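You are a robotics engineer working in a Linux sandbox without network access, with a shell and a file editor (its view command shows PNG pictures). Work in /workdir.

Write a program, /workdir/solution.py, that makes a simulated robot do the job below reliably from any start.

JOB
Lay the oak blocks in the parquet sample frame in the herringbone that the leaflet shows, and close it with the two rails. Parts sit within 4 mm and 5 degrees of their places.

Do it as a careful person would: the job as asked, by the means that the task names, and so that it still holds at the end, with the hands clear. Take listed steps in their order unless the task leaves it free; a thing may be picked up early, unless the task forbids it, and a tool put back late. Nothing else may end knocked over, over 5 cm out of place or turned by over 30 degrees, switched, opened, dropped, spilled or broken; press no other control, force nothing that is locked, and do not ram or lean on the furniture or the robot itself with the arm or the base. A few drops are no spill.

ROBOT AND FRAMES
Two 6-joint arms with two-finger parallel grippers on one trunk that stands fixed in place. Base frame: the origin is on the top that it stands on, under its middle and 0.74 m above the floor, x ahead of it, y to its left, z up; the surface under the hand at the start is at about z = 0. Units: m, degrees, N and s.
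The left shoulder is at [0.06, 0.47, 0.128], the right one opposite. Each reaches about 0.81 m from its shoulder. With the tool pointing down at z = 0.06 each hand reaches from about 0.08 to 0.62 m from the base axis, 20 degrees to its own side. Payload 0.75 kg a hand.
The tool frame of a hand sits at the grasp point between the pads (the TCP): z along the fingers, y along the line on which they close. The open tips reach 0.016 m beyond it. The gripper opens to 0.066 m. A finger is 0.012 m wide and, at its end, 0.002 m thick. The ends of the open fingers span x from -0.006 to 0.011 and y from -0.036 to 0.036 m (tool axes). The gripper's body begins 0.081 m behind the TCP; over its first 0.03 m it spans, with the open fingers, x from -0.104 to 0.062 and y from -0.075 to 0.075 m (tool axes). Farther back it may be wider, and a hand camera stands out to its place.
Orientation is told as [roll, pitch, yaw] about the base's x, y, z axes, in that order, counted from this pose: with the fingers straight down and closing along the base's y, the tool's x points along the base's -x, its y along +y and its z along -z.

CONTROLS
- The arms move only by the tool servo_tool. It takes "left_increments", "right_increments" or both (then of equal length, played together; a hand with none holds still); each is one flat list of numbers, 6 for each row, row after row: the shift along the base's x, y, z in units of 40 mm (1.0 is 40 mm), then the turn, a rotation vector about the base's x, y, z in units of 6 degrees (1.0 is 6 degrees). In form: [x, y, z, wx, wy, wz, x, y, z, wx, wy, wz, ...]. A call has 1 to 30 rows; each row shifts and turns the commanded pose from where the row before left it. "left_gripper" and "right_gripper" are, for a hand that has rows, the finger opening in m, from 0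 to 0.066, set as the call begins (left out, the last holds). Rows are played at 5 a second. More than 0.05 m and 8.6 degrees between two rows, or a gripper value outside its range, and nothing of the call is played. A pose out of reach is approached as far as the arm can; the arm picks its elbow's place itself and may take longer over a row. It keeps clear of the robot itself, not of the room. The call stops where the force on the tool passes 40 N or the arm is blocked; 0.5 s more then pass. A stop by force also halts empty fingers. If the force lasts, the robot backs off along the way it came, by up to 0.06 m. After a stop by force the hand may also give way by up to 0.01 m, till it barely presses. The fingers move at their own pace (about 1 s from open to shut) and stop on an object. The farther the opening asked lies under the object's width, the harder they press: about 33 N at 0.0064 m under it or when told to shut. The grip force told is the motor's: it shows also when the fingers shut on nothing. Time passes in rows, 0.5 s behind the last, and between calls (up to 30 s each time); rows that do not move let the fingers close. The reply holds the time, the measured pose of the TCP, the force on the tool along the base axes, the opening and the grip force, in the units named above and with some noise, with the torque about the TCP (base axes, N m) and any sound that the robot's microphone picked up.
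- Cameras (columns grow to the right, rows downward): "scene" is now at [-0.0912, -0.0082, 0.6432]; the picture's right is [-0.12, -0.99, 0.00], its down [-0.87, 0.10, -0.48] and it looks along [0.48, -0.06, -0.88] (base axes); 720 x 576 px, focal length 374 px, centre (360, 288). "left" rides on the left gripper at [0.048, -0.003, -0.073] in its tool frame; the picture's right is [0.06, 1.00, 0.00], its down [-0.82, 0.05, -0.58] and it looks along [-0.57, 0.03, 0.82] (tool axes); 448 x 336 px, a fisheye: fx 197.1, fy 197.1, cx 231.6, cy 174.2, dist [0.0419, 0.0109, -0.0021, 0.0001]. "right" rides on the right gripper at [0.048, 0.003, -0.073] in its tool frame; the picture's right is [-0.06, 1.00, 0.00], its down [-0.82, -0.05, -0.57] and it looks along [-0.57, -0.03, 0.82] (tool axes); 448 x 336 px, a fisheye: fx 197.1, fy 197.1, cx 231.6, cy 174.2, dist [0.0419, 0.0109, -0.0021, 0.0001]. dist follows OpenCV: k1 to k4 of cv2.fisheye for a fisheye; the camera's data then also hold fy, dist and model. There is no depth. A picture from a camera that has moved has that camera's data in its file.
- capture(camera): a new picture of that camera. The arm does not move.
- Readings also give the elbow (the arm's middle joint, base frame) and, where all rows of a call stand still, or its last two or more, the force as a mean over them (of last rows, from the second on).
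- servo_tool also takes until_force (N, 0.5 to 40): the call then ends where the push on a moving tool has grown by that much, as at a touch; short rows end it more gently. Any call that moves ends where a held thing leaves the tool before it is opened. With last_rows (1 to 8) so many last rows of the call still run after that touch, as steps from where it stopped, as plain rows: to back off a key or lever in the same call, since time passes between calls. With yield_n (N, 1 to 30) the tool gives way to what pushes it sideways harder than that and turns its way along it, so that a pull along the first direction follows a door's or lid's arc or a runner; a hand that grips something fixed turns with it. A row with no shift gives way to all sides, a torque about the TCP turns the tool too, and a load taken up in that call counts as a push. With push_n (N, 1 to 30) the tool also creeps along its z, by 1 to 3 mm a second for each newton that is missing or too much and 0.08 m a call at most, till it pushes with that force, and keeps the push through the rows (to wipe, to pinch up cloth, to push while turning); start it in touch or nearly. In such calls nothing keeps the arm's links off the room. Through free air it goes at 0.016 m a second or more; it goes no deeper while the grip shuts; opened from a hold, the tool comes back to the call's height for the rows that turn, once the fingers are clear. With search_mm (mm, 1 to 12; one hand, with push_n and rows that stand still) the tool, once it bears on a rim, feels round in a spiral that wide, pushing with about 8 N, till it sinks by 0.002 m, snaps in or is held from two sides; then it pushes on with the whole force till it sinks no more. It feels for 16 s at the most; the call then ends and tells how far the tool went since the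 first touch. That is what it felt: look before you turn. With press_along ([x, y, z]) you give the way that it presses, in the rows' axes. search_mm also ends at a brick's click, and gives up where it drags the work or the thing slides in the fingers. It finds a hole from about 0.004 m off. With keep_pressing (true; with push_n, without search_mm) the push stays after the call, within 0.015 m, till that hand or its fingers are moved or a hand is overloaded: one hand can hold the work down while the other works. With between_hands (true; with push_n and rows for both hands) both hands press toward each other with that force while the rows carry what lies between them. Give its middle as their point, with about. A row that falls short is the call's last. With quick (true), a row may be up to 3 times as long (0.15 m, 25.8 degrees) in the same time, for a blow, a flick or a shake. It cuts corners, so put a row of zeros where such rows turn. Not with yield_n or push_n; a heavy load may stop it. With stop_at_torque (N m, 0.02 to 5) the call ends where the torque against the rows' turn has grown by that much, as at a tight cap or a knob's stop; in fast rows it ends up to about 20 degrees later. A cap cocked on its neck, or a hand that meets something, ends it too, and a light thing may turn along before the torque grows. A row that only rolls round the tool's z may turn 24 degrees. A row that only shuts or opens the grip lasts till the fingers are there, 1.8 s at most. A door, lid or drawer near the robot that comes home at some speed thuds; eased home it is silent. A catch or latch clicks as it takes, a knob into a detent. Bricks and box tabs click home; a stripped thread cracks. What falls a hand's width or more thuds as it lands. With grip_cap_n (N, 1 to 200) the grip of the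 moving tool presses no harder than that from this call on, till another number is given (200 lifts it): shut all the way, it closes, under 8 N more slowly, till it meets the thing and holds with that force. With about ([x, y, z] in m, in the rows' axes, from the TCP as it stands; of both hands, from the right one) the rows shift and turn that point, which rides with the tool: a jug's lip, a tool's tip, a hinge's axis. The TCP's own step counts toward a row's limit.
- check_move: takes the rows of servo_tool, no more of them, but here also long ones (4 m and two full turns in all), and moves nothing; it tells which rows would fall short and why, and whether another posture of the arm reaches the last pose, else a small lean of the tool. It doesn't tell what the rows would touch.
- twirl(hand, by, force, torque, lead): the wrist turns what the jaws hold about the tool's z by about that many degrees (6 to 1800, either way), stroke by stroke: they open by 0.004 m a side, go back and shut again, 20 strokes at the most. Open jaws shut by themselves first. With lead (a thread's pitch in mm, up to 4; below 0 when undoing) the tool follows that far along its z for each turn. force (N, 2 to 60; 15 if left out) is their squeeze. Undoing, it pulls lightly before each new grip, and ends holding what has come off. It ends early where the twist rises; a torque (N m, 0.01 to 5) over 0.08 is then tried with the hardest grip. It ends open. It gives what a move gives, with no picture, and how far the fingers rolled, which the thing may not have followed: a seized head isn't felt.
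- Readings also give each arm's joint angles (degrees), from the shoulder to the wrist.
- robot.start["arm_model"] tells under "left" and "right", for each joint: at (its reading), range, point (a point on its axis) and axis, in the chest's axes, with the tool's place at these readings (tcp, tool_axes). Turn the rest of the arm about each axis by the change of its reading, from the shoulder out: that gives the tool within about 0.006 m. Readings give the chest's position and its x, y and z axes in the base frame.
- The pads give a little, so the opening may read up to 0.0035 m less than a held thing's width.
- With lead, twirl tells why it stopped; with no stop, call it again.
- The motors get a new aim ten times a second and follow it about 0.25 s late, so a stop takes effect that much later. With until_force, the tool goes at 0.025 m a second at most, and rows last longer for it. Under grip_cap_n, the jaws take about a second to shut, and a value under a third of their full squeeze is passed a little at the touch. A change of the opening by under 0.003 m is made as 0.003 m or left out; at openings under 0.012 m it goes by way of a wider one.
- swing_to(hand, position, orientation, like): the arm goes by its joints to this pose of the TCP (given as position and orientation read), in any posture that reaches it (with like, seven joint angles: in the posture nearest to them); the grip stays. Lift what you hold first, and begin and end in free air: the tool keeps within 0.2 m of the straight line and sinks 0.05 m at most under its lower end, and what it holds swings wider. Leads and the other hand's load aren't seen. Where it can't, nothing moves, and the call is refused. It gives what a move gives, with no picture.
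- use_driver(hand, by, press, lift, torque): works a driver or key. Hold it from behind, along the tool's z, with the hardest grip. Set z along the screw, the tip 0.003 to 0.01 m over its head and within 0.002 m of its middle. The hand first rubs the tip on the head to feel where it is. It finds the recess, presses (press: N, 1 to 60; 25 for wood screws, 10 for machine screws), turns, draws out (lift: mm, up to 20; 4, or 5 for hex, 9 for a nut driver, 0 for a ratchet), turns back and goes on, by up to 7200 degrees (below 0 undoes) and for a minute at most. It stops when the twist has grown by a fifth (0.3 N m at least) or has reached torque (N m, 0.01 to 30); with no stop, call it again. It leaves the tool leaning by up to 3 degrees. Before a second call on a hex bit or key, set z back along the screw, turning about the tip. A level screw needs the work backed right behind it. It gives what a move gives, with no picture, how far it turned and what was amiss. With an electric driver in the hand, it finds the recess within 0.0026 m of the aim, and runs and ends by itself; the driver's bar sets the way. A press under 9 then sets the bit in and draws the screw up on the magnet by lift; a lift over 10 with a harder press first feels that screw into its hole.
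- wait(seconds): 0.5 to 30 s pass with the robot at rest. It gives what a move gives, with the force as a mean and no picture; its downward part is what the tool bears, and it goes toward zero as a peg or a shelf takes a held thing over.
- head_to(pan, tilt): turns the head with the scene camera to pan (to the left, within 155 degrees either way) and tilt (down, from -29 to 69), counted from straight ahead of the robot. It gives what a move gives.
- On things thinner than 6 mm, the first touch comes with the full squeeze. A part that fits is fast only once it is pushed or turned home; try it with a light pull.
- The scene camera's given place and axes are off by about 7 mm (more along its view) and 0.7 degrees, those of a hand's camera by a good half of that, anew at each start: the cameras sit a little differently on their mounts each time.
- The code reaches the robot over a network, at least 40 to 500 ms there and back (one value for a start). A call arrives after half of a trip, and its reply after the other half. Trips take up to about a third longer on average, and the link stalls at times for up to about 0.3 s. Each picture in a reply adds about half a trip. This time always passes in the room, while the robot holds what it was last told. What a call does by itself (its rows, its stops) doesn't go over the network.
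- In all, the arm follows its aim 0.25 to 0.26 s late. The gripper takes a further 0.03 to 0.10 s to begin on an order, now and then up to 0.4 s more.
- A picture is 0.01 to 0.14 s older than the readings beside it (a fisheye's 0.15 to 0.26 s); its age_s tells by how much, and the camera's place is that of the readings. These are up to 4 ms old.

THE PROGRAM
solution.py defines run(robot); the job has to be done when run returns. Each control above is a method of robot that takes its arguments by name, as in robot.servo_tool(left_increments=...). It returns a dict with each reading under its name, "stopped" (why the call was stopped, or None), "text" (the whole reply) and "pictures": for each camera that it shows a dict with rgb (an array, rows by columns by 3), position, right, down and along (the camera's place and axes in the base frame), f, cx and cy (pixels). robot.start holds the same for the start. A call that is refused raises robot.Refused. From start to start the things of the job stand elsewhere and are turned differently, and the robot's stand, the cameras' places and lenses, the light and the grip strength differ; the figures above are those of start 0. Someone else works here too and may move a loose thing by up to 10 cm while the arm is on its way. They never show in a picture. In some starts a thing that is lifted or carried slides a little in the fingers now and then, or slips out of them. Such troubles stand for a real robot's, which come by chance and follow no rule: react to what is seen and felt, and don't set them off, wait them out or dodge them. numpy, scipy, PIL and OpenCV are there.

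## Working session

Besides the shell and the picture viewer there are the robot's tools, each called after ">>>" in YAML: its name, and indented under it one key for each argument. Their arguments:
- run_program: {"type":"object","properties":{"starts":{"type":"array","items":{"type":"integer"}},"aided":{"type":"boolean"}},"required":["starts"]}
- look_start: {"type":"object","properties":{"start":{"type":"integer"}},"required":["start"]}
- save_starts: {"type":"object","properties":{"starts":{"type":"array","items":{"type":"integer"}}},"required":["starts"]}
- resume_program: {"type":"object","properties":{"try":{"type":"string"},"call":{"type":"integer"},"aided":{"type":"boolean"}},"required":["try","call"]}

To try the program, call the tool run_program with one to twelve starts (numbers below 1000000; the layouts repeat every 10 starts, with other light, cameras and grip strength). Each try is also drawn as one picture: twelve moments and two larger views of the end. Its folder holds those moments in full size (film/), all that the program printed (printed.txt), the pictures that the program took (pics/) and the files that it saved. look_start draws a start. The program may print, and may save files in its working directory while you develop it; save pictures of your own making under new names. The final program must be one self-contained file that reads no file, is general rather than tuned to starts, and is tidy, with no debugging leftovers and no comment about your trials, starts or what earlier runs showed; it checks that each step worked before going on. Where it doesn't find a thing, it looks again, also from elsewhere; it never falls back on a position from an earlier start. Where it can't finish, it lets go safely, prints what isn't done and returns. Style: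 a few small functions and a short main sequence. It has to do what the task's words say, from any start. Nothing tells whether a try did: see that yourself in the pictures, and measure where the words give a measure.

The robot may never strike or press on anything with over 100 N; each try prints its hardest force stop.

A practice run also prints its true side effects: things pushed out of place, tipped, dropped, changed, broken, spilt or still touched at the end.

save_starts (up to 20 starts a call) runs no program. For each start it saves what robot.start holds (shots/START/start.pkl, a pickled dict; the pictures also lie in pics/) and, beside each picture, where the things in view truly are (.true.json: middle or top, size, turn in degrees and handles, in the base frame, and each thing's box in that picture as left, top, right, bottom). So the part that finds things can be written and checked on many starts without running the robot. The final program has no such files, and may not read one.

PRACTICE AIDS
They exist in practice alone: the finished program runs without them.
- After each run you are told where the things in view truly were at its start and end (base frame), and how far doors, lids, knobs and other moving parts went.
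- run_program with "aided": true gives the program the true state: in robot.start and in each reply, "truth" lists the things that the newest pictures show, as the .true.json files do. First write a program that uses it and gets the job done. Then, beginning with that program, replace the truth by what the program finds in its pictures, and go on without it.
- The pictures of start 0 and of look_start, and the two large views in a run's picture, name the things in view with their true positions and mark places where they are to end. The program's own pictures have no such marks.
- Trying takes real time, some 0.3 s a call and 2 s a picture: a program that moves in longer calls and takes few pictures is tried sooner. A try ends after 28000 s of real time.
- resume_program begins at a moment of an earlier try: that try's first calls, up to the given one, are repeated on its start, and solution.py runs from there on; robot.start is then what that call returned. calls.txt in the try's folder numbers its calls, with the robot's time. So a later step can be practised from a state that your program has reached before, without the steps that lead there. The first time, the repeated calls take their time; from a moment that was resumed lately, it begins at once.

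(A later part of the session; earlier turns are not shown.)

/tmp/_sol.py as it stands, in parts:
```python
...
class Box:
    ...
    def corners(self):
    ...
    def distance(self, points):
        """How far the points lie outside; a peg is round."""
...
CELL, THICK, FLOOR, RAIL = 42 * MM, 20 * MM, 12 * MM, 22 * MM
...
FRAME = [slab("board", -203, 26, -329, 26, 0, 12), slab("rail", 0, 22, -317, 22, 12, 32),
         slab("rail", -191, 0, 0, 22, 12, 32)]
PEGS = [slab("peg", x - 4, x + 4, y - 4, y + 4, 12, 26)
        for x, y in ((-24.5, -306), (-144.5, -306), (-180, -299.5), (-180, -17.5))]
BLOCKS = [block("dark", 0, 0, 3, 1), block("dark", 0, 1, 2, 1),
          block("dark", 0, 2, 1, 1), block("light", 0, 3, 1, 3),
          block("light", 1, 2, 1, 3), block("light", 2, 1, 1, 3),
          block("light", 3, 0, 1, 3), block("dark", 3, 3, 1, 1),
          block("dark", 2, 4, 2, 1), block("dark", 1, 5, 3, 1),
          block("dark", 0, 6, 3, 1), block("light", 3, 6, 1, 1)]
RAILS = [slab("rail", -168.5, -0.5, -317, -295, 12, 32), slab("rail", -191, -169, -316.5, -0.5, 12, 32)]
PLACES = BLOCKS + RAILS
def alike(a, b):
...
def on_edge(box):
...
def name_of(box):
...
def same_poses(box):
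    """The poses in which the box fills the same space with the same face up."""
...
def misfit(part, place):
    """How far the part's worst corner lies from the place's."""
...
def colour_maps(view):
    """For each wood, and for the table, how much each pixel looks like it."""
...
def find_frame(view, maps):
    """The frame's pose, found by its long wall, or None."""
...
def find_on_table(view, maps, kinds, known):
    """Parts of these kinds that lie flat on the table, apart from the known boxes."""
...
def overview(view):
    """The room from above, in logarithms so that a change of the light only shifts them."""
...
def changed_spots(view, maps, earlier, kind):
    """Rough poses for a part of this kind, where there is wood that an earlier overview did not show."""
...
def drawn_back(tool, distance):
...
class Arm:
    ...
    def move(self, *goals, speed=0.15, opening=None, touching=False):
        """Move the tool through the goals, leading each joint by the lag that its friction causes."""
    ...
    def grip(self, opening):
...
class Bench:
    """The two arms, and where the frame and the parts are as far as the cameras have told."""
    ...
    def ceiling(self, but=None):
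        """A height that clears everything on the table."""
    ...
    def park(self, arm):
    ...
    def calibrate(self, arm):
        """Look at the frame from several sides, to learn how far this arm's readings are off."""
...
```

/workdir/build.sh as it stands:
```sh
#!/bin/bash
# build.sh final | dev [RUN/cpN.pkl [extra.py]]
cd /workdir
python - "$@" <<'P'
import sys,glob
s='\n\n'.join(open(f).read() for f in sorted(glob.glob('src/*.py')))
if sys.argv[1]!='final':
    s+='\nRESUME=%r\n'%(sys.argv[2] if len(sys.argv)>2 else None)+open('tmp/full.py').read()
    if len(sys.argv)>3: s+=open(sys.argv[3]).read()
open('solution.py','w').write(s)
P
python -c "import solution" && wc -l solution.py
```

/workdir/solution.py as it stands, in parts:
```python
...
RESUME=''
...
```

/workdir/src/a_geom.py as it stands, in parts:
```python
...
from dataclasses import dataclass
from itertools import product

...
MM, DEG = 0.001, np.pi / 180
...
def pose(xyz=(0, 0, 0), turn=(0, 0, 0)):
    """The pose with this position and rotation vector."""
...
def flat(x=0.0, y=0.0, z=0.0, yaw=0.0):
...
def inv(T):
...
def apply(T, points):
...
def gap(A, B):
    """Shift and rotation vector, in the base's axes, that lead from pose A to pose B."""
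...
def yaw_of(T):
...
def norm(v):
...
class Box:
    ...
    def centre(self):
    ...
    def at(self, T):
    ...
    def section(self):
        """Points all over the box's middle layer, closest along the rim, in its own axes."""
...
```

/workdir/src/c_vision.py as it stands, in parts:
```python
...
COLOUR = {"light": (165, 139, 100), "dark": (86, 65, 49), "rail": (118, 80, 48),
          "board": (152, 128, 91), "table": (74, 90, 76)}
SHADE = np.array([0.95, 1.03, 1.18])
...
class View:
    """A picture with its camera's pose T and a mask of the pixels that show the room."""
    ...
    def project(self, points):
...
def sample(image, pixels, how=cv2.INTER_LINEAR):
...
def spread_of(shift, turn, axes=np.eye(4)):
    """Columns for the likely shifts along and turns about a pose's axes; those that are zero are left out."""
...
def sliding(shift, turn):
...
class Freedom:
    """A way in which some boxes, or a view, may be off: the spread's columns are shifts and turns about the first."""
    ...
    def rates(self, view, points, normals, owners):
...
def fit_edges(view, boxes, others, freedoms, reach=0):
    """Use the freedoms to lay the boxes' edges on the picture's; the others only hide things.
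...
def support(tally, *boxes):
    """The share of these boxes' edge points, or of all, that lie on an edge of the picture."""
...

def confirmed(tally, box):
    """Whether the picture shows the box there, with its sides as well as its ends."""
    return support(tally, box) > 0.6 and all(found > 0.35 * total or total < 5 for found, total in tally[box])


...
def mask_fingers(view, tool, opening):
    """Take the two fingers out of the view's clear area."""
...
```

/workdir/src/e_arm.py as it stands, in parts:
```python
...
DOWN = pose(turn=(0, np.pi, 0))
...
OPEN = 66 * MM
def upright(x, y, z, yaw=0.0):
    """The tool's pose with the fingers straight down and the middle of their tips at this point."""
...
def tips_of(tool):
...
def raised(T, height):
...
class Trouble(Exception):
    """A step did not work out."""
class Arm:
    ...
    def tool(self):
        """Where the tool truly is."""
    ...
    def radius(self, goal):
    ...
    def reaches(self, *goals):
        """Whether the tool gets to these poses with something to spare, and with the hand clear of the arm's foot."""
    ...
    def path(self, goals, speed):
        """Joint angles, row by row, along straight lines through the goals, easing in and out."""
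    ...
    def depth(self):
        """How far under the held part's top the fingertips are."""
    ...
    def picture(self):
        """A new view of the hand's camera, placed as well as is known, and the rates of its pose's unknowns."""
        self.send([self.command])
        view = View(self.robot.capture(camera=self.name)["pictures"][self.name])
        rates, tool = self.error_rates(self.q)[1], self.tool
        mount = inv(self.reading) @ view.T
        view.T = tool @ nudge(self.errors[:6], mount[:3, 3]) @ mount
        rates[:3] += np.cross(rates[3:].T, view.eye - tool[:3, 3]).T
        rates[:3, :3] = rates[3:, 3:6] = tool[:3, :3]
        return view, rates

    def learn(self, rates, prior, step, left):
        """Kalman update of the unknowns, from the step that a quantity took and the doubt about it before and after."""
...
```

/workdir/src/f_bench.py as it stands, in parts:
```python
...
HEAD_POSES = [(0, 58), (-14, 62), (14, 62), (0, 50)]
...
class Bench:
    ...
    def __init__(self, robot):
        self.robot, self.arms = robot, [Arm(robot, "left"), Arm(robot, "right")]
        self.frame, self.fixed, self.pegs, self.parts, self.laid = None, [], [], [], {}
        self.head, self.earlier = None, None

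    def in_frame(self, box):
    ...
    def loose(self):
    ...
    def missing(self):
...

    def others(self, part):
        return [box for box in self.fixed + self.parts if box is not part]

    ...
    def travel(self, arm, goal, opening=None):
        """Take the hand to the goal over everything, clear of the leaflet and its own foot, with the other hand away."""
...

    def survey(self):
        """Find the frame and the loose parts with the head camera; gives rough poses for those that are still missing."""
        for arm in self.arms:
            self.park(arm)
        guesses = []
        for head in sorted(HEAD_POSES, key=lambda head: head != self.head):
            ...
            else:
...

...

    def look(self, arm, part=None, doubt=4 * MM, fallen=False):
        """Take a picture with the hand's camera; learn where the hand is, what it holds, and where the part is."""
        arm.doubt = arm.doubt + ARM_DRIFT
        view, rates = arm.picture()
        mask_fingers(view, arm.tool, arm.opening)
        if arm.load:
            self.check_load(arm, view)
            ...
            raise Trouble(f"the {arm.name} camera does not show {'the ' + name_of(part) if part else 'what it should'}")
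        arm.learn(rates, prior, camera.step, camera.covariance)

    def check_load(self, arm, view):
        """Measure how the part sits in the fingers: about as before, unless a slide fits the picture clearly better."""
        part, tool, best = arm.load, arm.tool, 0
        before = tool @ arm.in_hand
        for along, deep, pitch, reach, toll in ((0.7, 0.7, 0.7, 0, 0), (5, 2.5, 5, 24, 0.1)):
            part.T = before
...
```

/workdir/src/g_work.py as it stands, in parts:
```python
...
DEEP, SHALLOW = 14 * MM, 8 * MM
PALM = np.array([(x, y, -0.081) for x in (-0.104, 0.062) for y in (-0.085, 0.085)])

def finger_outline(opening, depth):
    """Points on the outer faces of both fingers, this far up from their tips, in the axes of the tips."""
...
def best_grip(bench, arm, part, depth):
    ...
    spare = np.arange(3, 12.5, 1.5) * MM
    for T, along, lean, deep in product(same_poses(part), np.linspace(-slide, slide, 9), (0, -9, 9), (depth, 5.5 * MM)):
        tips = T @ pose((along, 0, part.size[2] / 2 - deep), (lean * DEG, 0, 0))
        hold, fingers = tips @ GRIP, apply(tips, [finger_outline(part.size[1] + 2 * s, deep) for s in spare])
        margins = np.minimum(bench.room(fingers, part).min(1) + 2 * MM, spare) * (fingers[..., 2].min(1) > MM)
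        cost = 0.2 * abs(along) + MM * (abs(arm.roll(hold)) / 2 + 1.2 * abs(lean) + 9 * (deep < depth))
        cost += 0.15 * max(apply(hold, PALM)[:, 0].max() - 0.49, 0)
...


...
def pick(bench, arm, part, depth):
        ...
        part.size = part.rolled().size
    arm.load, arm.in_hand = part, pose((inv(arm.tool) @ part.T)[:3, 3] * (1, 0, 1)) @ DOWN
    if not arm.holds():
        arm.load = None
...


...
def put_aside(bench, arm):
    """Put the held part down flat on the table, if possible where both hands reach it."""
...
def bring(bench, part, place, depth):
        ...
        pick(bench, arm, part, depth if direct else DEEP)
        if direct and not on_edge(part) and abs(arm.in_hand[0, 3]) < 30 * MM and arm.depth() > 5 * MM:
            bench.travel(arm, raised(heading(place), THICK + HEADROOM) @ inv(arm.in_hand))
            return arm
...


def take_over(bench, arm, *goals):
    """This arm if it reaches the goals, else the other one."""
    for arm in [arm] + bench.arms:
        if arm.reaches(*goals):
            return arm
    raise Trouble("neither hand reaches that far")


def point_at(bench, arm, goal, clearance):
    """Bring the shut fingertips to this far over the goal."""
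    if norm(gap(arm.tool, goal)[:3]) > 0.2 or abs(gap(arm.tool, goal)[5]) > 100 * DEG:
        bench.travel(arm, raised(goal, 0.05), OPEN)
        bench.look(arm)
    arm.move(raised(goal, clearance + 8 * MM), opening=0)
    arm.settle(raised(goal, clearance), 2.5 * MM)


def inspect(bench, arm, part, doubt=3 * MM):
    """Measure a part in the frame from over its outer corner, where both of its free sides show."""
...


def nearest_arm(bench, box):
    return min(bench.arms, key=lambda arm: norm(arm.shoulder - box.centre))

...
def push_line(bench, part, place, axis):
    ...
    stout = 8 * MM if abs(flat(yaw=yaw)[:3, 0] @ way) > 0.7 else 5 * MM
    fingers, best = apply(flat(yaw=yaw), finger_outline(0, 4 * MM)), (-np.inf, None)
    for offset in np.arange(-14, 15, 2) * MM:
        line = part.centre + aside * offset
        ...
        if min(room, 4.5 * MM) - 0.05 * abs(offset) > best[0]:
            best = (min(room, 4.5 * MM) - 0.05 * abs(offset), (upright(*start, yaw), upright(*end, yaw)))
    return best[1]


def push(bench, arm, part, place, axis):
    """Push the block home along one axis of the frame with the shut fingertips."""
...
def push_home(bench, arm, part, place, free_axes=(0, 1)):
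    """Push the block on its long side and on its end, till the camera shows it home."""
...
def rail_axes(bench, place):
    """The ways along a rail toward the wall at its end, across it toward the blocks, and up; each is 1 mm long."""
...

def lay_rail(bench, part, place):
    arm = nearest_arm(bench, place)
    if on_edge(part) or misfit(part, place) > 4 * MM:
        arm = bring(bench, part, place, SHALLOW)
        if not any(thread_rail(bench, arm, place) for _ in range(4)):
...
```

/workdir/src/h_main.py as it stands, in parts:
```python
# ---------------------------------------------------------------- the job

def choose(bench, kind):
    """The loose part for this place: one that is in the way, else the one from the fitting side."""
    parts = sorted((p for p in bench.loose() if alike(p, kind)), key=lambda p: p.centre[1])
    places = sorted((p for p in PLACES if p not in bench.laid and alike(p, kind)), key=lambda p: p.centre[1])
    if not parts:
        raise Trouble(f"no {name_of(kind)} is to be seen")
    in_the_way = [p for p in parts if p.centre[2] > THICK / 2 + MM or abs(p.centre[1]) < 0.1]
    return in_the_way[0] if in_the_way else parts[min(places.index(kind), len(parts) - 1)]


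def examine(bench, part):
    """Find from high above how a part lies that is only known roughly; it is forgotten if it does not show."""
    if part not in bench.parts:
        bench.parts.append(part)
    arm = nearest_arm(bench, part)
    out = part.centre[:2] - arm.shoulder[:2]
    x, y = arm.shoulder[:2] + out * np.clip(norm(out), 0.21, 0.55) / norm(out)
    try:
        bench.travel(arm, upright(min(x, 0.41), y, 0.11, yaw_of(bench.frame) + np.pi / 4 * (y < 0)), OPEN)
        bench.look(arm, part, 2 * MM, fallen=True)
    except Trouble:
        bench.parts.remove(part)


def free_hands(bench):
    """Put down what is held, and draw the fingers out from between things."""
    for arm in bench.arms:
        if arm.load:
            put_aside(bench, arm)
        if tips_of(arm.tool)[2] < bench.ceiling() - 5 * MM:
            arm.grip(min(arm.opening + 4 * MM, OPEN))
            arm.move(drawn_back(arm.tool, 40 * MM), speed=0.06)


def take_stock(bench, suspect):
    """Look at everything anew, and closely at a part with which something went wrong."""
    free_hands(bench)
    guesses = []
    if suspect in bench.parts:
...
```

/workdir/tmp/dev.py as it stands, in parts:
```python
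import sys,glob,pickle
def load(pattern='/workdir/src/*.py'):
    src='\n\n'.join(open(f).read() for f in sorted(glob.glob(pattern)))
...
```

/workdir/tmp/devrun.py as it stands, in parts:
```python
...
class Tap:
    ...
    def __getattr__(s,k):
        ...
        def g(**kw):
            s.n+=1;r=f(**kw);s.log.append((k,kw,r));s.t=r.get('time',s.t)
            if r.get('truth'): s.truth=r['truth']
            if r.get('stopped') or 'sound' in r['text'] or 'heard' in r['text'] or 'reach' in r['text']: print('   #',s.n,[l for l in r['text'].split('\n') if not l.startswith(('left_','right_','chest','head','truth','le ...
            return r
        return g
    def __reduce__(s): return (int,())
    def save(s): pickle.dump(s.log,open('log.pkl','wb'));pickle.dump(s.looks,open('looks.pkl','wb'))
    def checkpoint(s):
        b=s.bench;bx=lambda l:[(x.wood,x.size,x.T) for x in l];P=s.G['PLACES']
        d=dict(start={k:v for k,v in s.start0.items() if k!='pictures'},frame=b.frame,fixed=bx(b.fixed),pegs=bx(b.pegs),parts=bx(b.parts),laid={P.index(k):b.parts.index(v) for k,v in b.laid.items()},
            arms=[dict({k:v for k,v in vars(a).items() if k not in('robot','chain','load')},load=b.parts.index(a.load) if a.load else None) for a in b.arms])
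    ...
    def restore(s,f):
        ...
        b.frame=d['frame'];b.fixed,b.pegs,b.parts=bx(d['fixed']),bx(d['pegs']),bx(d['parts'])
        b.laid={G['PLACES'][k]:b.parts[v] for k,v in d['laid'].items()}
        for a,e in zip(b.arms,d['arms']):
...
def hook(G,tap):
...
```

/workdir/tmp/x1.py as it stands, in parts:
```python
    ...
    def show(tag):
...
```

```bash
cd /workdir && cp -r src /tmp/src_bak2 && python - <<'P'
def sub(f,a,b):
    f='/workdir/src/'+f;s=open(f).read();assert s.count(a)==1,(f,a,s.count(a));open(f,'w').write(s.replace(a,b))
sub('c_vision.py','''          "board": (152, 128, 91), "table": (74, 90, 76)}''','''          "board": (152, 128, 91), "peg": (152, 128, 91), "table": (74, 90, 76)}''')
sub('c_vision.py','''def confirmed(tally, box):''','''def vanished(tally, box):
    """Whether the box should show plainly, but does not."""
    return tally[box][:, 1].sum() > 50 and support(tally, box) < 0.45


def confirmed(tally, box):''')
# bench
sub('f_bench.py','''        self.head, self.earlier = None, None
''','''        self.head, self.earlier, self.lost = None, None, []
''')
sub('f_bench.py','''    def others(self, part):''','''    def forget(self, part):
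        """Count the part as missing from now on, and remember where it was last."""
        self.parts.remove(part)
        self.laid = {kind: laid for kind, laid in self.laid.items() if laid is not part}
        self.lost.append(part.at(flat(*part.centre[:2], 0.02, yaw_of(part.T))))

    def others(self, part):''')
s=open('/workdir/src/f_bench.py').read()
a=s.index('    def survey(self):');b=s.index('    def look(self, arm')
s=s[:a]+'''    def head_views(self):
        for head in HEAD_POSES:
            if head != self.head:
                self.head = head
                self.robot.head_to(pan=head[0], tilt=head[1])
            yield View(self.robot.capture(camera="scene")["pictures"]["scene"])

    def locate(self):
        """Find the frame and the parts around it with the head camera."""
        for view in self.head_views():
            maps = colour_maps(view)
            if (frame := find_frame(view, maps)) is not None:
                break
        else:
            raise Trouble("the frame is not to be seen")
        self.fixed = [box.at(frame @ box.T) for box in FRAME]
        self.parts = find_on_table(view, maps, PLACES, self.fixed)
        for _ in range(2):
            freedoms = [Freedom([view], spread_of((0, 0, 7 * MM), (0.7 * DEG, 0.7 * DEG, 0)))]
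            freedoms += [Freedom(group, sliding(10 * MM, 2 * DEG)) for group in [self.fixed] + [[p] for p in self.parts]]
            fit_edges(view, self.fixed + self.parts, [], freedoms)
        self.frame = self.fixed[0].T @ inv(FRAME[0].T)
        self.pegs = [self.in_frame(peg) for peg in PEGS]
        self.earlier = overview(view)

    def survey(self):
        """Check on the loose parts, from ever other places while one is missing; gives guesses for those that stay so."""
        first = None
        for view in chain(self.head_views(), (arm.picture()[0] for arm in self.arms)):
            maps = colour_maps(view)
            first = first or (view, maps)
            fit_edges(view, self.fixed + self.parts, [], [Freedom([view], spread_of(7 * MM, 0.7 * DEG))], 14)
            for part in self.loose():
                top = apply(part.T, part.section() * (0.9, 0.6, 0) + (0, 0, part.size[2] / 2))
                if sample(maps["table"], view.project(top)).mean() > 0.12:
                    self.forget(part)
            self.parts += find_on_table(view, maps, self.missing(), self.fixed + self.parts)
            if not self.missing():
                self.earlier, self.lost = overview(first[0]), []
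                return []
        return [kind.at(T) for kind in self.missing() for T in changed_spots(*first, self.earlier, kind)] + self.lost[-3:]

'''+s[b:]
open('/workdir/src/f_bench.py','w').write(s)
sub('a_geom.py','from itertools import product','from itertools import chain, product')
sub('f_bench.py','''        view, rates = arm.picture()
        mask_fingers(view, arm.tool, arm.opening)
''','''        view, rates = arm.picture()
''')
sub('e_arm.py','''        rates[:3] += np.cross(rates[3:].T, view.eye - tool[:3, 3]).T
''','''        mask_fingers(view, tool, self.opening)
        rates[:3] += np.cross(rates[3:].T, view.eye - tool[:3, 3]).T
''')
sub('f_bench.py','''        arm.learn(rates, prior, camera.step, camera.covariance)
''','''        arm.learn(rates, prior, camera.step, camera.covariance)
        for other in others:
            if vanished(tally, other):
                self.forget(other)
                if other.centre[2] > FLOOR:
                    raise Trouble(f"a {name_of(other)} is no longer where it was")
''')
# work
sub('g_work.py','''    for T, along, lean, deep in product(same_poses(part), np.linspace(-slide, slide, 9), (0, -9, 9), (depth, 5.5 * MM)):
        tips = T @ pose((along, 0, part.size[2] / 2 - deep), (lean * DEG, 0, 0))
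''','''    for T, along, lean, deep in product(same_poses(part), np.linspace(-slide, slide, 9), LEANS, (depth, 5.5 * MM)):
        tips = T @ pose((along, 0, part.size[2] / 2 - deep), lean * DEG)
''')
sub('g_work.py','1.2 * abs(lean) + 9','1.2 * norm(lean) + 9')
sub('g_work.py','''PALM = np''','''LEANS = np.array([(0, 0, 0), (9, 0, 0), (-9, 0, 0), (0, 20, 0), (0, -20, 0)])
PALM = np''')
sub('g_work.py','''    arm.load, arm.in_hand = part, pose((inv(arm.tool) @ part.T)[:3, 3] * (1, 0, 1)) @ DOWN
''','''    held = inv(arm.tool) @ part.T
    arm.load, arm.in_hand = part, pose(held[:3, 3] * (1, 0, 1), (0, np.arctan2(held[0, 2], held[2, 2]), 0))
''')
sub('g_work.py','''        if direct and not on_edge(part) and abs(arm.in_hand[0, 3]) < 30 * MM and arm.depth() > 5 * MM:
''','''        well_held = abs(arm.in_hand[0, 3]) < 30 * MM and abs(arm.in_hand[0, 2]) < 7 * DEG and arm.depth() > 5 * MM
        if direct and well_held and not on_edge(part):
''')
sub('g_work.py','''def point_at(bench, arm, goal, clearance):
    """Bring the shut fingertips to this far over the goal."""
    if norm(gap(arm.tool, goal)[:3]) > 0.2 or abs(gap(arm.tool, goal)[5]) > 100 * DEG:
        bench.travel(arm, raised(goal, 0.05), OPEN)
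        bench.look(arm)
    arm.move''','''def point_at(arm, goal, clearance):
    """Bring the shut fingertips to this far over the goal."""
    arm.move''')
sub('g_work.py','''def take_over(bench, arm, *goals):
    """This arm if it reaches the goals, else the other one."""
    for arm in [arm] + bench.arms:
        if arm.reaches(*goals):
            return arm
    raise Trouble("neither hand reaches that far")


''','')
s=open('/workdir/src/g_work.py').read()
a=s.index('def inspect(');b=s.index('def nearest_arm')
s=s[:a]+'''def inspect(bench, part, doubt=3 * MM):
    """Measure a part in the frame from over its outer corner, where both of its free sides show; gives the arm."""
    extent = np.abs(bench.frame[:3, :2].T @ part.T[:3, :3]) @ np.minimum(part.size, 0.13)
    above = upright(*(part.centre - bench.frame[:3, :2] @ extent / 2.4)[:2], 0.075, yaw_of(bench.frame) + 45 * DEG)
    arm = min(bench.arms, key=lambda arm: arm.radius(above) + 0.06 * (tips_of(arm.tool)[2] > 0.2))
    bench.travel(arm, above, OPEN)
    bench.look(arm, part, doubt)
    return arm


'''+s[b:]
open('/workdir/src/g_work.py','w').write(s)
P
python - <<'P'
import sys;sys.path.insert(0,'/workdir/tmp')
from dev import *
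for y in (.1575,.0575):
  F=flat(.4045,y)
  for k in PLACES:
    p=k.at(F@k.T);print(y,name_of(k),p.centre[:2],[round(norm(p.centre[:2]-s),3) for s in ((.06,.47),(.06,-.47))])
P
```

```text
0.1575 long dark block [0.34 0.14] [np.float64(0.437), np.float64(0.669)]
0.1575 short dark block [0.36 0.09] [np.float64(0.482), np.float64(0.641)]
0.1575 square dark block [0.38 0.05] [np.float64(0.528), np.float64(0.615)]
0.1575 long light block [ 0.38 -0.03] [np.float64(0.596), np.float64(0.546)]
0.1575 long light block [0.34 0.01] [np.float64(0.538), np.float64(0.558)]
0.1575 long light block [0.3  0.05] [np.float64(0.481), np.float64(0.576)]
0.1575 long light block [0.26 0.09] [np.float64(0.424), np.float64(0.599)]
0.1575 square dark block [0.26 0.01] [np.float64(0.5), np.float64(0.521)]
0.1575 short dark block [ 0.28 -0.03] [np.float64(0.546), np.float64(0.492)]
0.1575 long dark block [ 0.3  -0.07] [np.float64(0.593), np.float64(0.465)]
0.1575 long dark block [ 0.34 -0.11] [np.float64(0.648), np.float64(0.454)]
0.1575 square light block [ 0.26 -0.11] [np.float64(0.616), np.float64(0.408)]
0.1575 short rail [ 0.32 -0.15] [np.float64(0.671), np.float64(0.413)]
0.1575 long rail [ 0.22 -0.  ] [np.float64(0.499), np.float64(0.497)]
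0.0575 long dark block [0.34 0.04] [np.float64(0.517), np.float64(0.58)]
0.0575 short dark block [ 0.36 -0.01] [np.float64(0.563), np.float64(0.555)]
0.0575 square dark block [ 0.38 -0.05] [np.float64(0.61), np.float64(0.533)]
0.0575 long light block [ 0.38 -0.13] [np.float64(0.682), np.float64(0.469)]
0.0575 long light block [ 0.34 -0.09] [np.float64(0.626), np.float64(0.474)]
0.0575 long light block [ 0.3  -0.05] [np.float64(0.57), np.float64(0.487)]
0.0575 long light block [ 0.26 -0.01] [np.float64(0.515), np.float64(0.506)]
0.0575 square dark block [ 0.26 -0.09] [np.float64(0.593), np.float64(0.43)]
0.0575 short dark block [ 0.28 -0.13] [np.float64(0.639), np.float64(0.405)]
0.0575 long dark block [ 0.3  -0.17] [np.float64(0.685), np.float64(0.383)]
0.0575 long dark block [ 0.34 -0.21] [np.float64(0.739), np.float64(0.381)]
0.0575 square light block [ 0.26 -0.21] [np.float64(0.712), np.float64(0.324)]
0.0575 short rail [ 0.32 -0.25] [np.float64(0.764), np.float64(0.342)]
0.0575 long rail [ 0.22 -0.1 ] [np.float64(0.594), np.float64(0.404)]
```

```bash
cd /workdir && python - <<'P'
s=open('/workdir/src/g_work.py').read();o=open('/tmp/src_bak2/g_work.py').read()
a=s.index('def point_at(');b=s.index('def nearest_arm')
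s=s[:a]+o[o.index('def take_over('):o.index('def nearest_arm')]+s[b:]
open('/workdir/src/g_work.py','w').write(s)
def sub(f,a,b):
    f='/workdir/src/'+f;s=open(f).read();assert s.count(a)==1,(f,a,s.count(a));open(f,'w').write(s.replace(a,b))
sub('g_work.py','''    fingers, best = apply(flat(yaw=yaw), finger_outline(0, 4 * MM)), (-np.inf, None)
''','''    fingers, best = apply(flat(yaw=yaw), finger_outline(0, 4 * MM)), (-MM, None)
''')
sub('g_work.py','''(upright(*start, yaw), upright(*end, yaw)))
    return best[1]
''','''(upright(*start, yaw), upright(*end, yaw)))
    if best[1] is None:
        raise Trouble(f"there is no room to push the {name_of(part)}")
    return best[1]
''')
sub('g_work.py','''def lay_rail(bench, part, place):
    arm = nearest_arm(bench, place)
    if on_edge(part) or misfit(part, place) > 4 * MM:
''','''def clear_seat(bench, place):
    """Push in any block that stands out into a rail's place."""
    axis = int(abs(rail_axes(bench, place)[1] @ bench.frame[:3, 1]) > MM / 2)
    for kind, part in bench.laid.items():
        home = bench.in_frame(kind)
        if kind in BLOCKS and place.distance(home.corners()).min() < 5 * MM:
            with suppress(Trouble):
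                push_home(bench, nearest_arm(bench, home), part, home, [axis])


def lay_rail(bench, part, place):
    arm = nearest_arm(bench, place)
    if on_edge(part) or misfit(part, place) > 4 * MM:
        clear_seat(bench, place)
''')
open('/workdir/src/h_main.py','w').write('''# ---------------------------------------------------------------- the job

def choose(bench, kind):
    """The loose part for this place: one that is in the way, else the one from the fitting side."""
    parts = sorted((p for p in bench.loose() if alike(p, kind)), key=lambda p: p.centre[1])
    places = sorted((p for p in PLACES if p not in bench.laid and alike(p, kind)), key=lambda p: p.centre[1])
    if not parts:
        raise Trouble(f"no {name_of(kind)} is to be seen")
    in_the_way = [p for p in parts if p.centre[2] > THICK / 2 + MM or abs(p.centre[1]) < 0.1]
    if in_the_way:
        return min(in_the_way, key=lambda p: norm(p.centre - bench.in_frame(kind).centre))
    return parts[min(places.index(kind), len(parts) - 1)]


def examine(bench, part):
    """Find from above how a part lies that is only known roughly; it is dropped from the list if it does not show."""
    if part not in bench.parts:
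        bench.parts.append(part)
    arm = nearest_arm(bench, part)
    out = part.centre[:2] - arm.shoulder[:2]
    x, y = arm.shoulder[:2] + out * np.clip(norm(out), 0.21, 0.55) / norm(out)
    try:
        bench.travel(arm, upright(min(x, 0.41), y, 0.11, yaw_of(bench.frame) + np.pi / 4 * (y < 0)), OPEN)
        bench.look(arm, part, 2 * MM, fallen=True)
    except Trouble:
        bench.parts = bench.others(part)[len(FRAME):]


def withdraw(bench):
    """Put down what is held, draw the fingers out from between things and park both hands."""
    for arm in bench.arms:
        if arm.load:
            put_aside(bench, arm)
        if tips_of(arm.tool)[2] < bench.ceiling() - 5 * MM:
            arm.grip(arm.opening + 4 * MM * (arm.opening > 5 * MM))
            arm.move(drawn_back(arm.tool, 40 * MM), speed=0.06)
    for arm in bench.arms:
        bench.park(arm)


def take_stock(bench, suspect):
    """Look at everything anew, and closely at whatever is not where it was, or gave trouble."""
    withdraw(bench)
    if suspect in bench.loose():
        bench.forget(suspect)
    before = list(bench.parts)
    guesses = bench.survey()
    for part in [part for part in bench.parts if part not in before]:
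        examine(bench, part)
    for guess in guesses:
        if any(alike(guess, kind) for kind in bench.missing()):
            examine(bench, guess)


def lay_all(bench):
    """Fill the places in the leaflet's order, starting a place over where a step fails."""
    part, setbacks = None, 0
    while len(bench.laid) < len(PLACES):
        try:
            take_stock(bench, part)
            kind = next(kind for kind in PLACES if kind not in bench.laid)
            part = choose(bench, kind)
            (lay_rail if kind in RAILS else lay_block)(bench, part, bench.in_frame(kind))
            bench.laid[kind] = part
        except Trouble as trouble:
            setbacks += 1
            if setbacks > 30:
                raise
            print(f"Trying again: {trouble}.")


def run(robot):
    bench = Bench(robot)
    try:
        for arm in bench.arms:
            arm.move(arm.park)
        bench.locate()
        for arm in bench.arms:
            bench.calibrate(arm)
        lay_all(bench)
    except (Trouble, robot.Refused) as trouble:
        print(f"Giving up: {trouble}.")
    for _ in range(3):
        with suppress(Trouble, robot.Refused):
            withdraw(bench)
    undone = [name_of(kind) for kind in PLACES if kind not in bench.laid]
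    print("Not laid: " + ", ".join(undone) + "." if undone else "All blocks and both rails are in place.")
''')
P
cat > tmp/full.py <<'P'
import sys; sys.path.insert(0,'/workdir/tmp')
import devrun
_run,_stock=run,take_stock
def take_stock(bench,part):
    bench.robot.bench=bench;bench.robot.checkpoint();_stock(bench,part)
def run(robot):
    robot=devrun.Tap(robot);devrun.hook(globals(),robot)
    try:
        if RESUME:
            bench=robot.restore('/workdir/runs/'+RESUME);resumed(bench)
        else: _run(robot)
    finally:
        robot.save()
def resumed(bench):
    lay_all(bench);withdraw(bench)
P
python - <<'P'
f='/workdir/tmp/devrun.py';s=open(f).read()
s=s.replace("laid={P.index(k)","earlier=b.earlier,head=b.head,laid={P.index(k)").replace("        b.laid={G[","        b.earlier=d.get('earlier');b.head=d.get('head')\n        b.laid={G[")
s=s.replace("earlier=b.earlier,","earlier=None if b.earlier is None else b.earlier.astype(np.float16),").replace("b.earlier=d.get('earlier');","b.earlier=None if d.get('earlier') is None else d['earlier'].astype(np.float32);")
s=s.replace("            if r.get('truth'): s.truth=r['truth']\n","""            if r.get('truth'):
                if s.truth and k=='servo_tool':
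                    for t in r['truth']:
                        same=[u for u in s.truth if u['name']==t['name']];now=[u for u in r['truth'] if u['name']==t['name']]
                        if len(same)==len(now) and min(np.linalg.norm(np.subtract(u['centre'],t['centre'])) for u in same)>.02 and t['centre'][2]<.03 and not any(0.012<r[a+'_grip_width']<.045 for a in('left','right')): print('   #',s.n,'MOVED',t['name'],t['centre'],t['yaw'],'t',s.t)
                s.truth=r['truth']
""")
open(f,'w').write(s)
P
python tmp/t_lay.py | grep -v "along 3 tilt 0"; ./build.sh dev
```

```text
0 14 ([0.587, 0.013, 0.133], [0.42, 0.193, 0.265], -97.0)
    long light block [ 0.17 -0.35] right r 0.163 roll -52 along 51 tilt 0 depth 14 spare 12.0
    long dark block [0.18 0.35] left r 0.174 roll 54 along 39 tilt 0 depth 14 spare 12.0
1 14 []
2 14 []
3 14 ([0.62, -0.018, 0.133], [0.42, 0.193, 0.265], -91.0)
4 14 []
    long light block [ 0.2  -0.36] right r 0.176 roll -38 along 15 tilt 0 depth 14 spare 12.0
    short dark block [ 0.37 -0.35] right r 0.335 roll -15 along -18 tilt 0 depth 14 spare 12.0
5 14 ([0.59, 0.072, 0.133], [0.42, 0.193, 0.265], -93.0)
6 14 []
    short dark block [0.4  0.29] left r 0.384 roll -159 along -4 tilt 0 depth 14 spare 12.0
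7 14 ([0.602, 0.098, 0.133], [0.42, 0.193, 0.265], -101.0)
8 14 ([0.616, 0.061, 0.133], [0.42, 0.193, 0.265], -95.0)
    long light block [ 0.13 -0.3 ] right r 0.183 roll -65 along 27 tilt 0 depth 14 spare 12.0
9 14 ([0.633, 0.065, 0.133], [0.42, 0.193, 0.265], -91.0)
    long light block [0.2  0.36] left r 0.176 roll 47 along 27 tilt 0 depth 14 spare 10.5
    long dark block [0.26 0.43] left r 0.204 roll 11 along 15 tilt 0 depth 14 spare 12.0
1496 solution.py
```

>>> run_program:
  starts: [10,13]
  aided: true

```text
start 10: the program ran to its end; ended at 1438 s after 676 calls; force stops 0; side effects: none; picture: runs/021_start10/film.png
truly, at the start (base frame, m): long light oak block middle [0.223, 0.201, 0.01], turned 2.0 degrees; long light oak block middle [0.167, -0.347, 0.01], turned -17.0 degrees; long light oak block middle [0.274, 0.268, 0.01], turned -1.0 degrees; square light oak block middle [0.422, 0.28, 0.01], turned 20.0 degrees; square dark oak block middle [0.469, -0.521, 0.01], turned 5.0 degrees; long light oak block middle [0.259, -0.445, 0.01], turned -13.0 degrees; long dark oak block middle [0.181, 0.346, 0.01], turned 19.0 degrees; short dark oak block middle [0.375, 0.205, 0.01], turned -5.0 degrees; short dark oak block middle [0.41, -0.45, 0.01], turned -12.0 degrees; long dark oak block middle [0.255, -0.538, 0.01], turned -16.0 degrees; square dark oak block middle [0.302, 0.39, 0.01], turned -14.0 degrees; long dark oak block middle [0.426, -0.375, 0.01], turned 1.0 degrees; short frame rail middle [0.293, 0.145, 0.01], turned -2.0 degrees; long frame rail middle [0.417, -0.322, 0.01], turned -1.0 degrees; parquet leaflet middle [0.587, 0.013, 0.133], turned -97.0 degrees
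truly, at the end (base frame, m): long light oak block middle [0.223, 0.201, 0.01], turned 2.0 degrees; long light oak block middle [0.167, -0.347, 0.01], turned -17.0 degrees; long light oak block middle [0.274, 0.268, 0.01], turned -1.0 degrees; square light oak block middle [0.422, 0.28, 0.01], turned 20.0 degrees; square dark oak block middle [0.469, -0.521, 0.01], turned 5.0 degrees; long light oak block middle [0.259, -0.445, 0.01], turned -13.0 degrees; long dark oak block middle [0.082, -0.044, 0.01], turned -90.0 degrees; short dark oak block middle [0.375, 0.205, 0.01], turned -5.0 degrees; short dark oak block middle [0.41, -0.45, 0.01], turned -12.0 degrees; long dark oak block middle [0.255, -0.538, 0.01], turned -16.0 degrees; square dark oak block middle [0.302, 0.39, 0.01], turned -14.0 degrees; long dark oak block middle [0.426, -0.375, 0.01], turned 1.0 degrees; short frame rail middle [0.293, 0.145, 0.01], turned -2.0 degrees; long frame rail middle [0.417, -0.322, 0.01], turned -1.0 degrees
 0.2s
600 look78 l  sup 0.95/189 corr [ 0.5 -0.4 -0.1 -0.2 -0.  -0.1] long dark block 98/99+30/30 est-true [-0.5 -0.4  0.  -0.1] 0.1s
   # 602 ["left hand out of reach, approached as far as the arm can: row 2 (row 2: the arm would meet the robot's body; short by 0.008 m and 0.0 degrees)"]
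Trying again: the left arm was stopped on its way.
CHECKPOINT 602
611 look79 r  sup 0.93/354 corr [-0.   0.1  0.2  0.  -0.   0. ] long dark block 91/91+24/24 est-true [-0.5 -0.   0.  -0.2] 0.3s
617 look80 l  sup 0.93/190 corr [-0.1 -0.1  0.2  0.  -0.   0. ] long dark block 98/99+30/30 est-true [-0.6 -0.7  0.  -0.2] 0.1s
   # 619 ["left hand out of reach, approached as far as the arm can: row 1 (row 1: the arm would meet the robot's body; short by 0.007 m and 0.0 degrees)"]
Trying again: the left arm was stopped on its way.
CHECKPOINT 619
629 look81 r  sup 0.91/352 corr [ 0.1 -0.  -0.   0.  -0.1 -0. ] long dark block 92/92+27/27 est-true [-0.6  0.   0.  -0.1] 0.2s
635 look82 l  sup 0.93/188 corr [ 0.1 -0.1  0.   0.  -0.  -0. ] long dark block 96/97+30/30 est-true [-0.7 -0.5  0.  -0.2] 0.1s
   # 637 ["left hand out of reach, approached as far as the arm can: row 2 (row 2: the arm would meet the robot's body; short by 0.007 m and 0.0 degrees)"]
Trying again: the left arm was stopped on its way.
CHECKPOINT 637
646 look83 r  sup 0.92/357 corr [-0.   0.1  0.2  0.   0.   0. ] long dark block 91/91+24/25 est-true [-0.4 -0.2  0.  -0.1] 0.2s
651 look84 l  sup 0.94/189 corr [-0.1 -0.1  0.2 -0.1 -0.  -0. ] long dark block 96/97+30/30 est-true [-0.7 -0.3  0.  -0.2] 0.1s
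   # 653 ["left hand out of reach, approached as far as the arm can: row 1 (row 1: the arm would meet the robot's body; short by 0.004 m and 0.0 degrees)"]
Trying again: the left arm was stopped on its way.
CHECKPOINT 653
663 look85 r  sup 0.95/350 corr [-0.1 -0.1 -0.1 -0.   0.   0. ] long dark block 92/92+27/27 est-true [-0.6  0.   0.   0. ] 0.2s
669 look86 l  sup 0.96/190 corr [ 0.   0.   0.2 -0.   0.   0.1] long dark block 99/99+30/30 est-true [-0.7 -0.3  0.  -0.1] 0.1s
   # 671 ["left hand out of reach, approached as far as the arm can: row 2 (row 2: the arm would meet the robot's body; short by 0.008 m and 0.0 degrees)"]
Giving up: the left arm was stopped on its way.
Not laid: long dark block, short dark block, square dark block, long light block, long light block, long light block, long light block, square dark block, short dark block, long dark block, long dark block, square light block, short rail, long rail.

start 13: the program ran to its end; ended at 1294 s after 712 calls; force stops 0; side effects: none; picture: runs/021_start13/film.png
truly, at the start (base frame, m): long light oak block middle [0.241, 0.201, 0.01], turned 10.0 degrees; long light oak block middle [0.261, -0.385, 0.01], turned -1.0 degrees; long light oak block middle [0.254, 0.285, 0.01], turned 0.0 degrees; square light oak block middle [0.469, 0.131, 0.01], turned -7.0 degrees; square dark oak block middle [0.502, -0.54, 0.01], turned 25.0 degrees; long light oak block middle [0.254, -0.453, 0.01], turned -2.0 degrees; long dark oak block middle [0.219, 0.371, 0.01], turned -7.0 degrees; short dark oak block middle [0.381, 0.192, 0.01], turned 3.0 degrees; short dark oak block middle [0.501, -0.452, 0.01], turned 0.0 degrees; long dark oak block middle [0.221, -0.566, 0.01],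 turned -19.0 degrees; square dark oak block middle [0.469, 0.298, 0.01], turned 4.0 degrees; long dark oak block middle [0.438, -0.371, 0.01], turned 8.0 degrees; short frame rail middle [0.305, 0.133, 0.01], turned -3.0 degrees; long frame rail middle [0.372, -0.303, 0.01], turned 3.0 degrees; parquet leaflet middle [0.62, -0.018, 0.133], turned -91.0 degrees
truly, at the end (base frame, m): long light oak block middle [0.3, -0.047, 0.022], turned 90.0 degrees; long light oak block middle [0.342, -0.089, 0.022], turned 90.0 degrees; long light oak block middle [0.258, -0.006, 0.022], turned 90.0 degrees; square light oak block middle [0.258, -0.215, 0.022], turned -180.0 degrees; square dark oak block middle [0.259, -0.089, 0.022], turned -90.0 degrees; long light oak block middle [0.384, -0.13, 0.022], turned 90.0 degrees; long dark oak block middle [0.341, 0.036, 0.022], turned 0.0 degrees; short dark oak block middle [0.362, -0.005, 0.022], turned 0.0 degrees; short dark oak block middle [0.279, -0.131, 0.022], turned 0.0 degrees; long dark oak block middle [0.341, -0.214, 0.022], turned 0.0 degrees; square dark oak block middle [0.384, -0.047, 0.022], turned 90.0 degrees; long dark oak block middle [0.3, -0.173, 0.022], turned 0.0 degrees; short frame rail middle [0.32, -0.249, 0.022], turned -180.0 degrees; long frame rail middle [0.224, -0.101, 0.022], turned 90.0 degrees
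.1 -0.   0.2 -0.1] load 71/74+7/7 [ 2.8 -0.  12.3  0.  -0.2  0.1] est-true [ 0.1 -1.4 -0.3 -0.3] tilt 1 0.1s
613 look86 r  sup 0.98/269 corr [-0.5 -0.2  0.8 -0.   0.   0.1] short rail 112/112+6/6 est-true [-1.1  1.6  0.  -0.4] 0.1s
619 look87 r  sup 0.98/119 corr [-0.   0.1  0.5  0.1  0.  -0. ] load 76/81+7/7 [ 3.3  0.8 16.2  0.1 -0.2 -0.2] est-true [-0.7  1.  -0.4 -0.3] 0.1s
623 look88 r  sup 0.96/274 corr [ 0.2 -0.1 -0.4 -0.1 -0.1  0.1] load 56/75+7/7 [ 3.1 -0.5 16.5 -0.1 -0.8 -0.1] est-true [ 1.2 -0.  -1.3  0.3] TRUE-PLACE [-1.  -3.5 36.   0. ] 0.1s
642 look89 r  sup 0.93/694 corr [ 0.1  0.   0.3  0.   0.  -0. ] short rail 86/107+13/13 est-true [-0.   0.1  0.  -0.3] TRUE-PLACE [-0.  -0.5  0.   0. ] 0.2s
CHECKPOINT 642
648 look90 l  sup 0.98/563 corr [ 0.3  0.3  0.4 -0.1 -0.1  0. ] long light block 44/44+28/28 est-true [-0.2  0.5  0.   0.3] TRUE-PLACE [-0.6 -1.   0.   0. ] 0.2s
656 look91 l  sup 0.99/570 corr [ 0.1  0.1  0.1 -0.1 -0.1 -0. ] long light block 43/44+23/23 est-true [0.1 0.1 0.  0.6] TRUE-PLACE [-0.6 -1.   0.   0. ] 0.2s
664 look92 l  sup 0.99/567 corr [-0.1 -0.1 -0.   0.  -0.  -0. ] long light block 41/42+22/22 est-true [-0.   0.   0.   0.6] TRUE-PLACE [-0.6 -1.   0.   0. ] 0.2s
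669 look93 r  sup 0.95/744 corr [-0.4  0.6 -0.4 -0.  -0.1 -0. ] square dark block 37/37+18/18 est-true [0.4 0.9 0.  0.4] TRUE-PLACE [-0.6 -1.5  0.   0. ] 0.2s
672 look94 r  sup 0.95/812 corr [ 0.   0.1  0.1 -0.  -0.1 -0. ] short dark block 28/37+40/44 est-true [0.2 0.9 0.  0.1] TRUE-PLACE [-0.4 -0.8  0.   0. ] 0.2s
675 look95 r  sup 0.98/779 corr [-0.1 -0.3  0.1  0.  -0.   0. ] long dark block 25/30+36/37 est-true [-0.2  0.4  0.   0.6] TRUE-PLACE [-0.3 -1.1  0.   0. ] 0.2s
678 look96 r  sup 0.97/698 corr [ 0.1 -0.3  0.   0.  -0.  -0. ] square light block 27/27+36/40 est-true [-0.3  0.5  0.   0.2] TRUE-PLACE [-0.6 -1.4  0.   0. ] 0.2s
681 look97 r  sup 0.98/364 corr [-0.5 -0.1 -0.1 -0.1  0.   0.1] long rail 88/88+4/4 est-true [ 1.  -0.2  0.  -0.3] 0.1s
687 look98 r  sup 0.97/166 corr [ 0.2 -0.1  0.6  0.1 -0.   0. ] load 70/72+4/4 [ 1.8 -0.6 17.1 -0.1 -0.5 -0.1] est-true [ 0.7 -0.5 -0.   0. ] 0.1s
691 look99 r  sup 0.87/229 corr [-0.1  0.4 -0.1  0.1 -0.   0. ] load 58/70+4/4 [ 1.8  1.1 17.1  0.2 -0.5 -0.2] est-true [ 0.   1.3 -0.5  0.3] TRUE-PLACE [-1.5  0.  35.   0. ] 0.1s
711 look100 r  sup 0.95/752 corr [ 0.1  0.4  0.5  0.1 -0.  -0. ] long rail 111/113+12/12 est-true [ 0.1 -0.8  0.   0. ] TRUE-PLACE [-0.5  0.   0.   0. ] 0.3s
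All blocks and both rails are in place.
```

```bash
cd /workdir; sed -n 12,40p runs/021_start10/printed.txt | cut -c1-260; grep -v "^[0-9]* look\|CHECKP" runs/021_start13/printed.txt | cut -c1-250
```

```text
41 look9 r  sup 0.97/445 corr [ 0.2 -0.1  0.2  0.2 -0.   0.1] 0.1s
CHECKPOINT 41
48 look10 l  sup 0.92/632 corr [-0.9  0.8  0.2  0.2  0.1 -0. ] long light block 66/66+20/20 est-true [-0.6  0.9  0.  -0.4] 0.7s
51 look11 l  sup 0.93/330 corr [ 0.3  0.6  0.8  0.2 -0.2 -0. ] long dark block 81/81+15/15 est-true [-0.8  1.8  0.   0.1] 0.1s
57 look12 l  sup 0.88/223 corr [ 0.1  0.1  0.9  0.1  0.  -0. ] load 54/57+15/20 [38.7 -0.  11.1 -0.   0.6  0. ] est-true [-0.8  2.6  1.2  0. ] 0.2s
61 look13 l  sup 0.80/86 corr [-0.5  0.1  0.1  0.   0.1  0. ] load 55/58+20/20 [38.3  0.4 11.2 -0.1  0.7 -0. ] est-true [ 0.  -0.2 -0.1  0.3] tilt 1 0.1s
69 look14 l  sup 0.87/279 corr [ 0.1 -0.4 -0.4 -0.1  0.   0. ] long dark block 95/97+30/30 est-true [-0.8  0.2  0.  -0.1] 0.1s
76 look15 l  sup 0.81/100 corr [-0.1  0.2  0.5  0.   0.1 -0. ] load 90/93+18/21 [ 2.1  0.7 11.6  0.1  0.1  0.1] est-true [-0.1  0.5 -0.1 -0.1] tilt 1 0.1s
Trying again: the long dark block does not sit in the fingers as it should.
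CHECKPOINT 79
82 look16 l  sup 0.78/146 corr [ 0.  -0.1  0.2 -0.   0.   0. ] load 89/93+18/20 [ 2.2  0.5 12.   0.2  0.   0.1] est-true [0.1 0.2 0.3 0.3] 0.1s
96 look17 r  sup 0.89/503 corr [ 0.7  1.1  1.6  0.2  0.3 -0. ] long dark block 92/92+26/26 est-true [-0.1  0.   0.  -0.1] 0.3s
102 look18 l  sup 0.87/278 corr [-0.1 -0.2  0.  -0.1 -0.  -0. ] long dark block 98/99+30/30 est-true [-0.2  0.2  0.  -0.1] 0.2s
108 look19 l  sup 0.73/100 corr [ 0.1 -0.1  0.2  0.   0.  -0. ] load 89/91+20/22 [ 1.6  0.6 10.7  0.1 -0.3 -0.1] est-true [-0.2  0.5 -0.3  0. ] 0.1s
Trying again: the long dark block does not sit in the fingers as it should.
CHECKPOINT 111
114 look20 l  sup 0.78/149 corr [-0.1 -0.   0.2 -0.   0.   0. ] load 88/91+20/22 [ 1.6  0.5 10.9  0.1 -0.3 -0.1] est-true [-0.4  0.4  0.6  0.5] 0.1s
128 look21 r  sup 0.91/499 corr [-0.1 -0.   0.2 -0.   0.1 -0. ] long dark block 92/92+27/27 est-true [-0.8  0.   0.  -0.1] 0.3s
133 look22 l  sup 0.91/277 corr [-0.1  0.2  0.1 -0.  -0.   0. ] long dark block 98/98+30/30 est-true [-0.9  0.3  0.  -0.1] 0.1s
139 look23 l  sup 0.79/100 corr [ 0.1  0.1  0.5 -0.1  0.  -0. ] load 90/93+20/22 [ 1.8  0.7 11.6  0.1 -0.3 -0.2] est-true [-0.4  0.9 -0.3  0.3] tilt 1 0.1s
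Trying again: the long dark block does not sit in the fingers as it should.
CHECKPOINT 142
145 look24 l  sup 0.79/147 corr [ 0.1 -0.2 -0.1  0.   0.   0. ] load 91/93+20/22 [ 1.8  0.6 11.4  0.2 -0.3 -0.2] est-true [0.3 0.3 0.  0.2] 0.1s
159 look25 r  sup 0.91/495 corr [-0.1 -0.1  0.  -0.   0.  -0. ] long dark block 92/92+27/27 est-true [-0.1  0.1  0.   0. ] 0.2s
165 look26 l  sup 0.89/284 corr [-0.1 -0.   0.2 -0.1 -0.  -0. ] long dark block 99/99+30/30 est-true [-0.1  0.2  0.   0. ] 0.1s
171 look27 l  sup 0.75/101 corr [ 0.  -0.   0.5 -0.1  0.  -0. ] load 90/92+21/22 [ 1.6  0.5 11.   0.1 -0.2  0. ] est-true [-0.5  0.7  0.2  0. ] 0.2s
Trying again: the long dark block does not sit in the fingers as it should.
CHECKPOINT 174
177 look28 l  sup 0.81/151 corr [-0.  -0.3 -0.   0.  -0.1  0. ] load 90/93+20/22 [ 1.8  0.7 11.   0.2 -0.2  0.1] est-true [ 0.2  0.  -0.2  0.2] 0.2s
   mount False [-0.1  0.9  0.3] [0.  0.1 0. ]
   mount False [0.  0.8 1.4] [0.  0.1 0. ]
   mount True [-3.4 -0.8  6.8] [ 0.4  0.3 -0.1]
   mount True [-2.6 -2.7  0.9] [-0.  -0.   0.3]
   settle 5 False [-1.9 -0.3 -1.5  0.   0.3  0.1]
   # 352 MOVED long light oak block [0.258, -0.006, 0.022] 91.0 t 632.4
All blocks and both rails are in place.
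```

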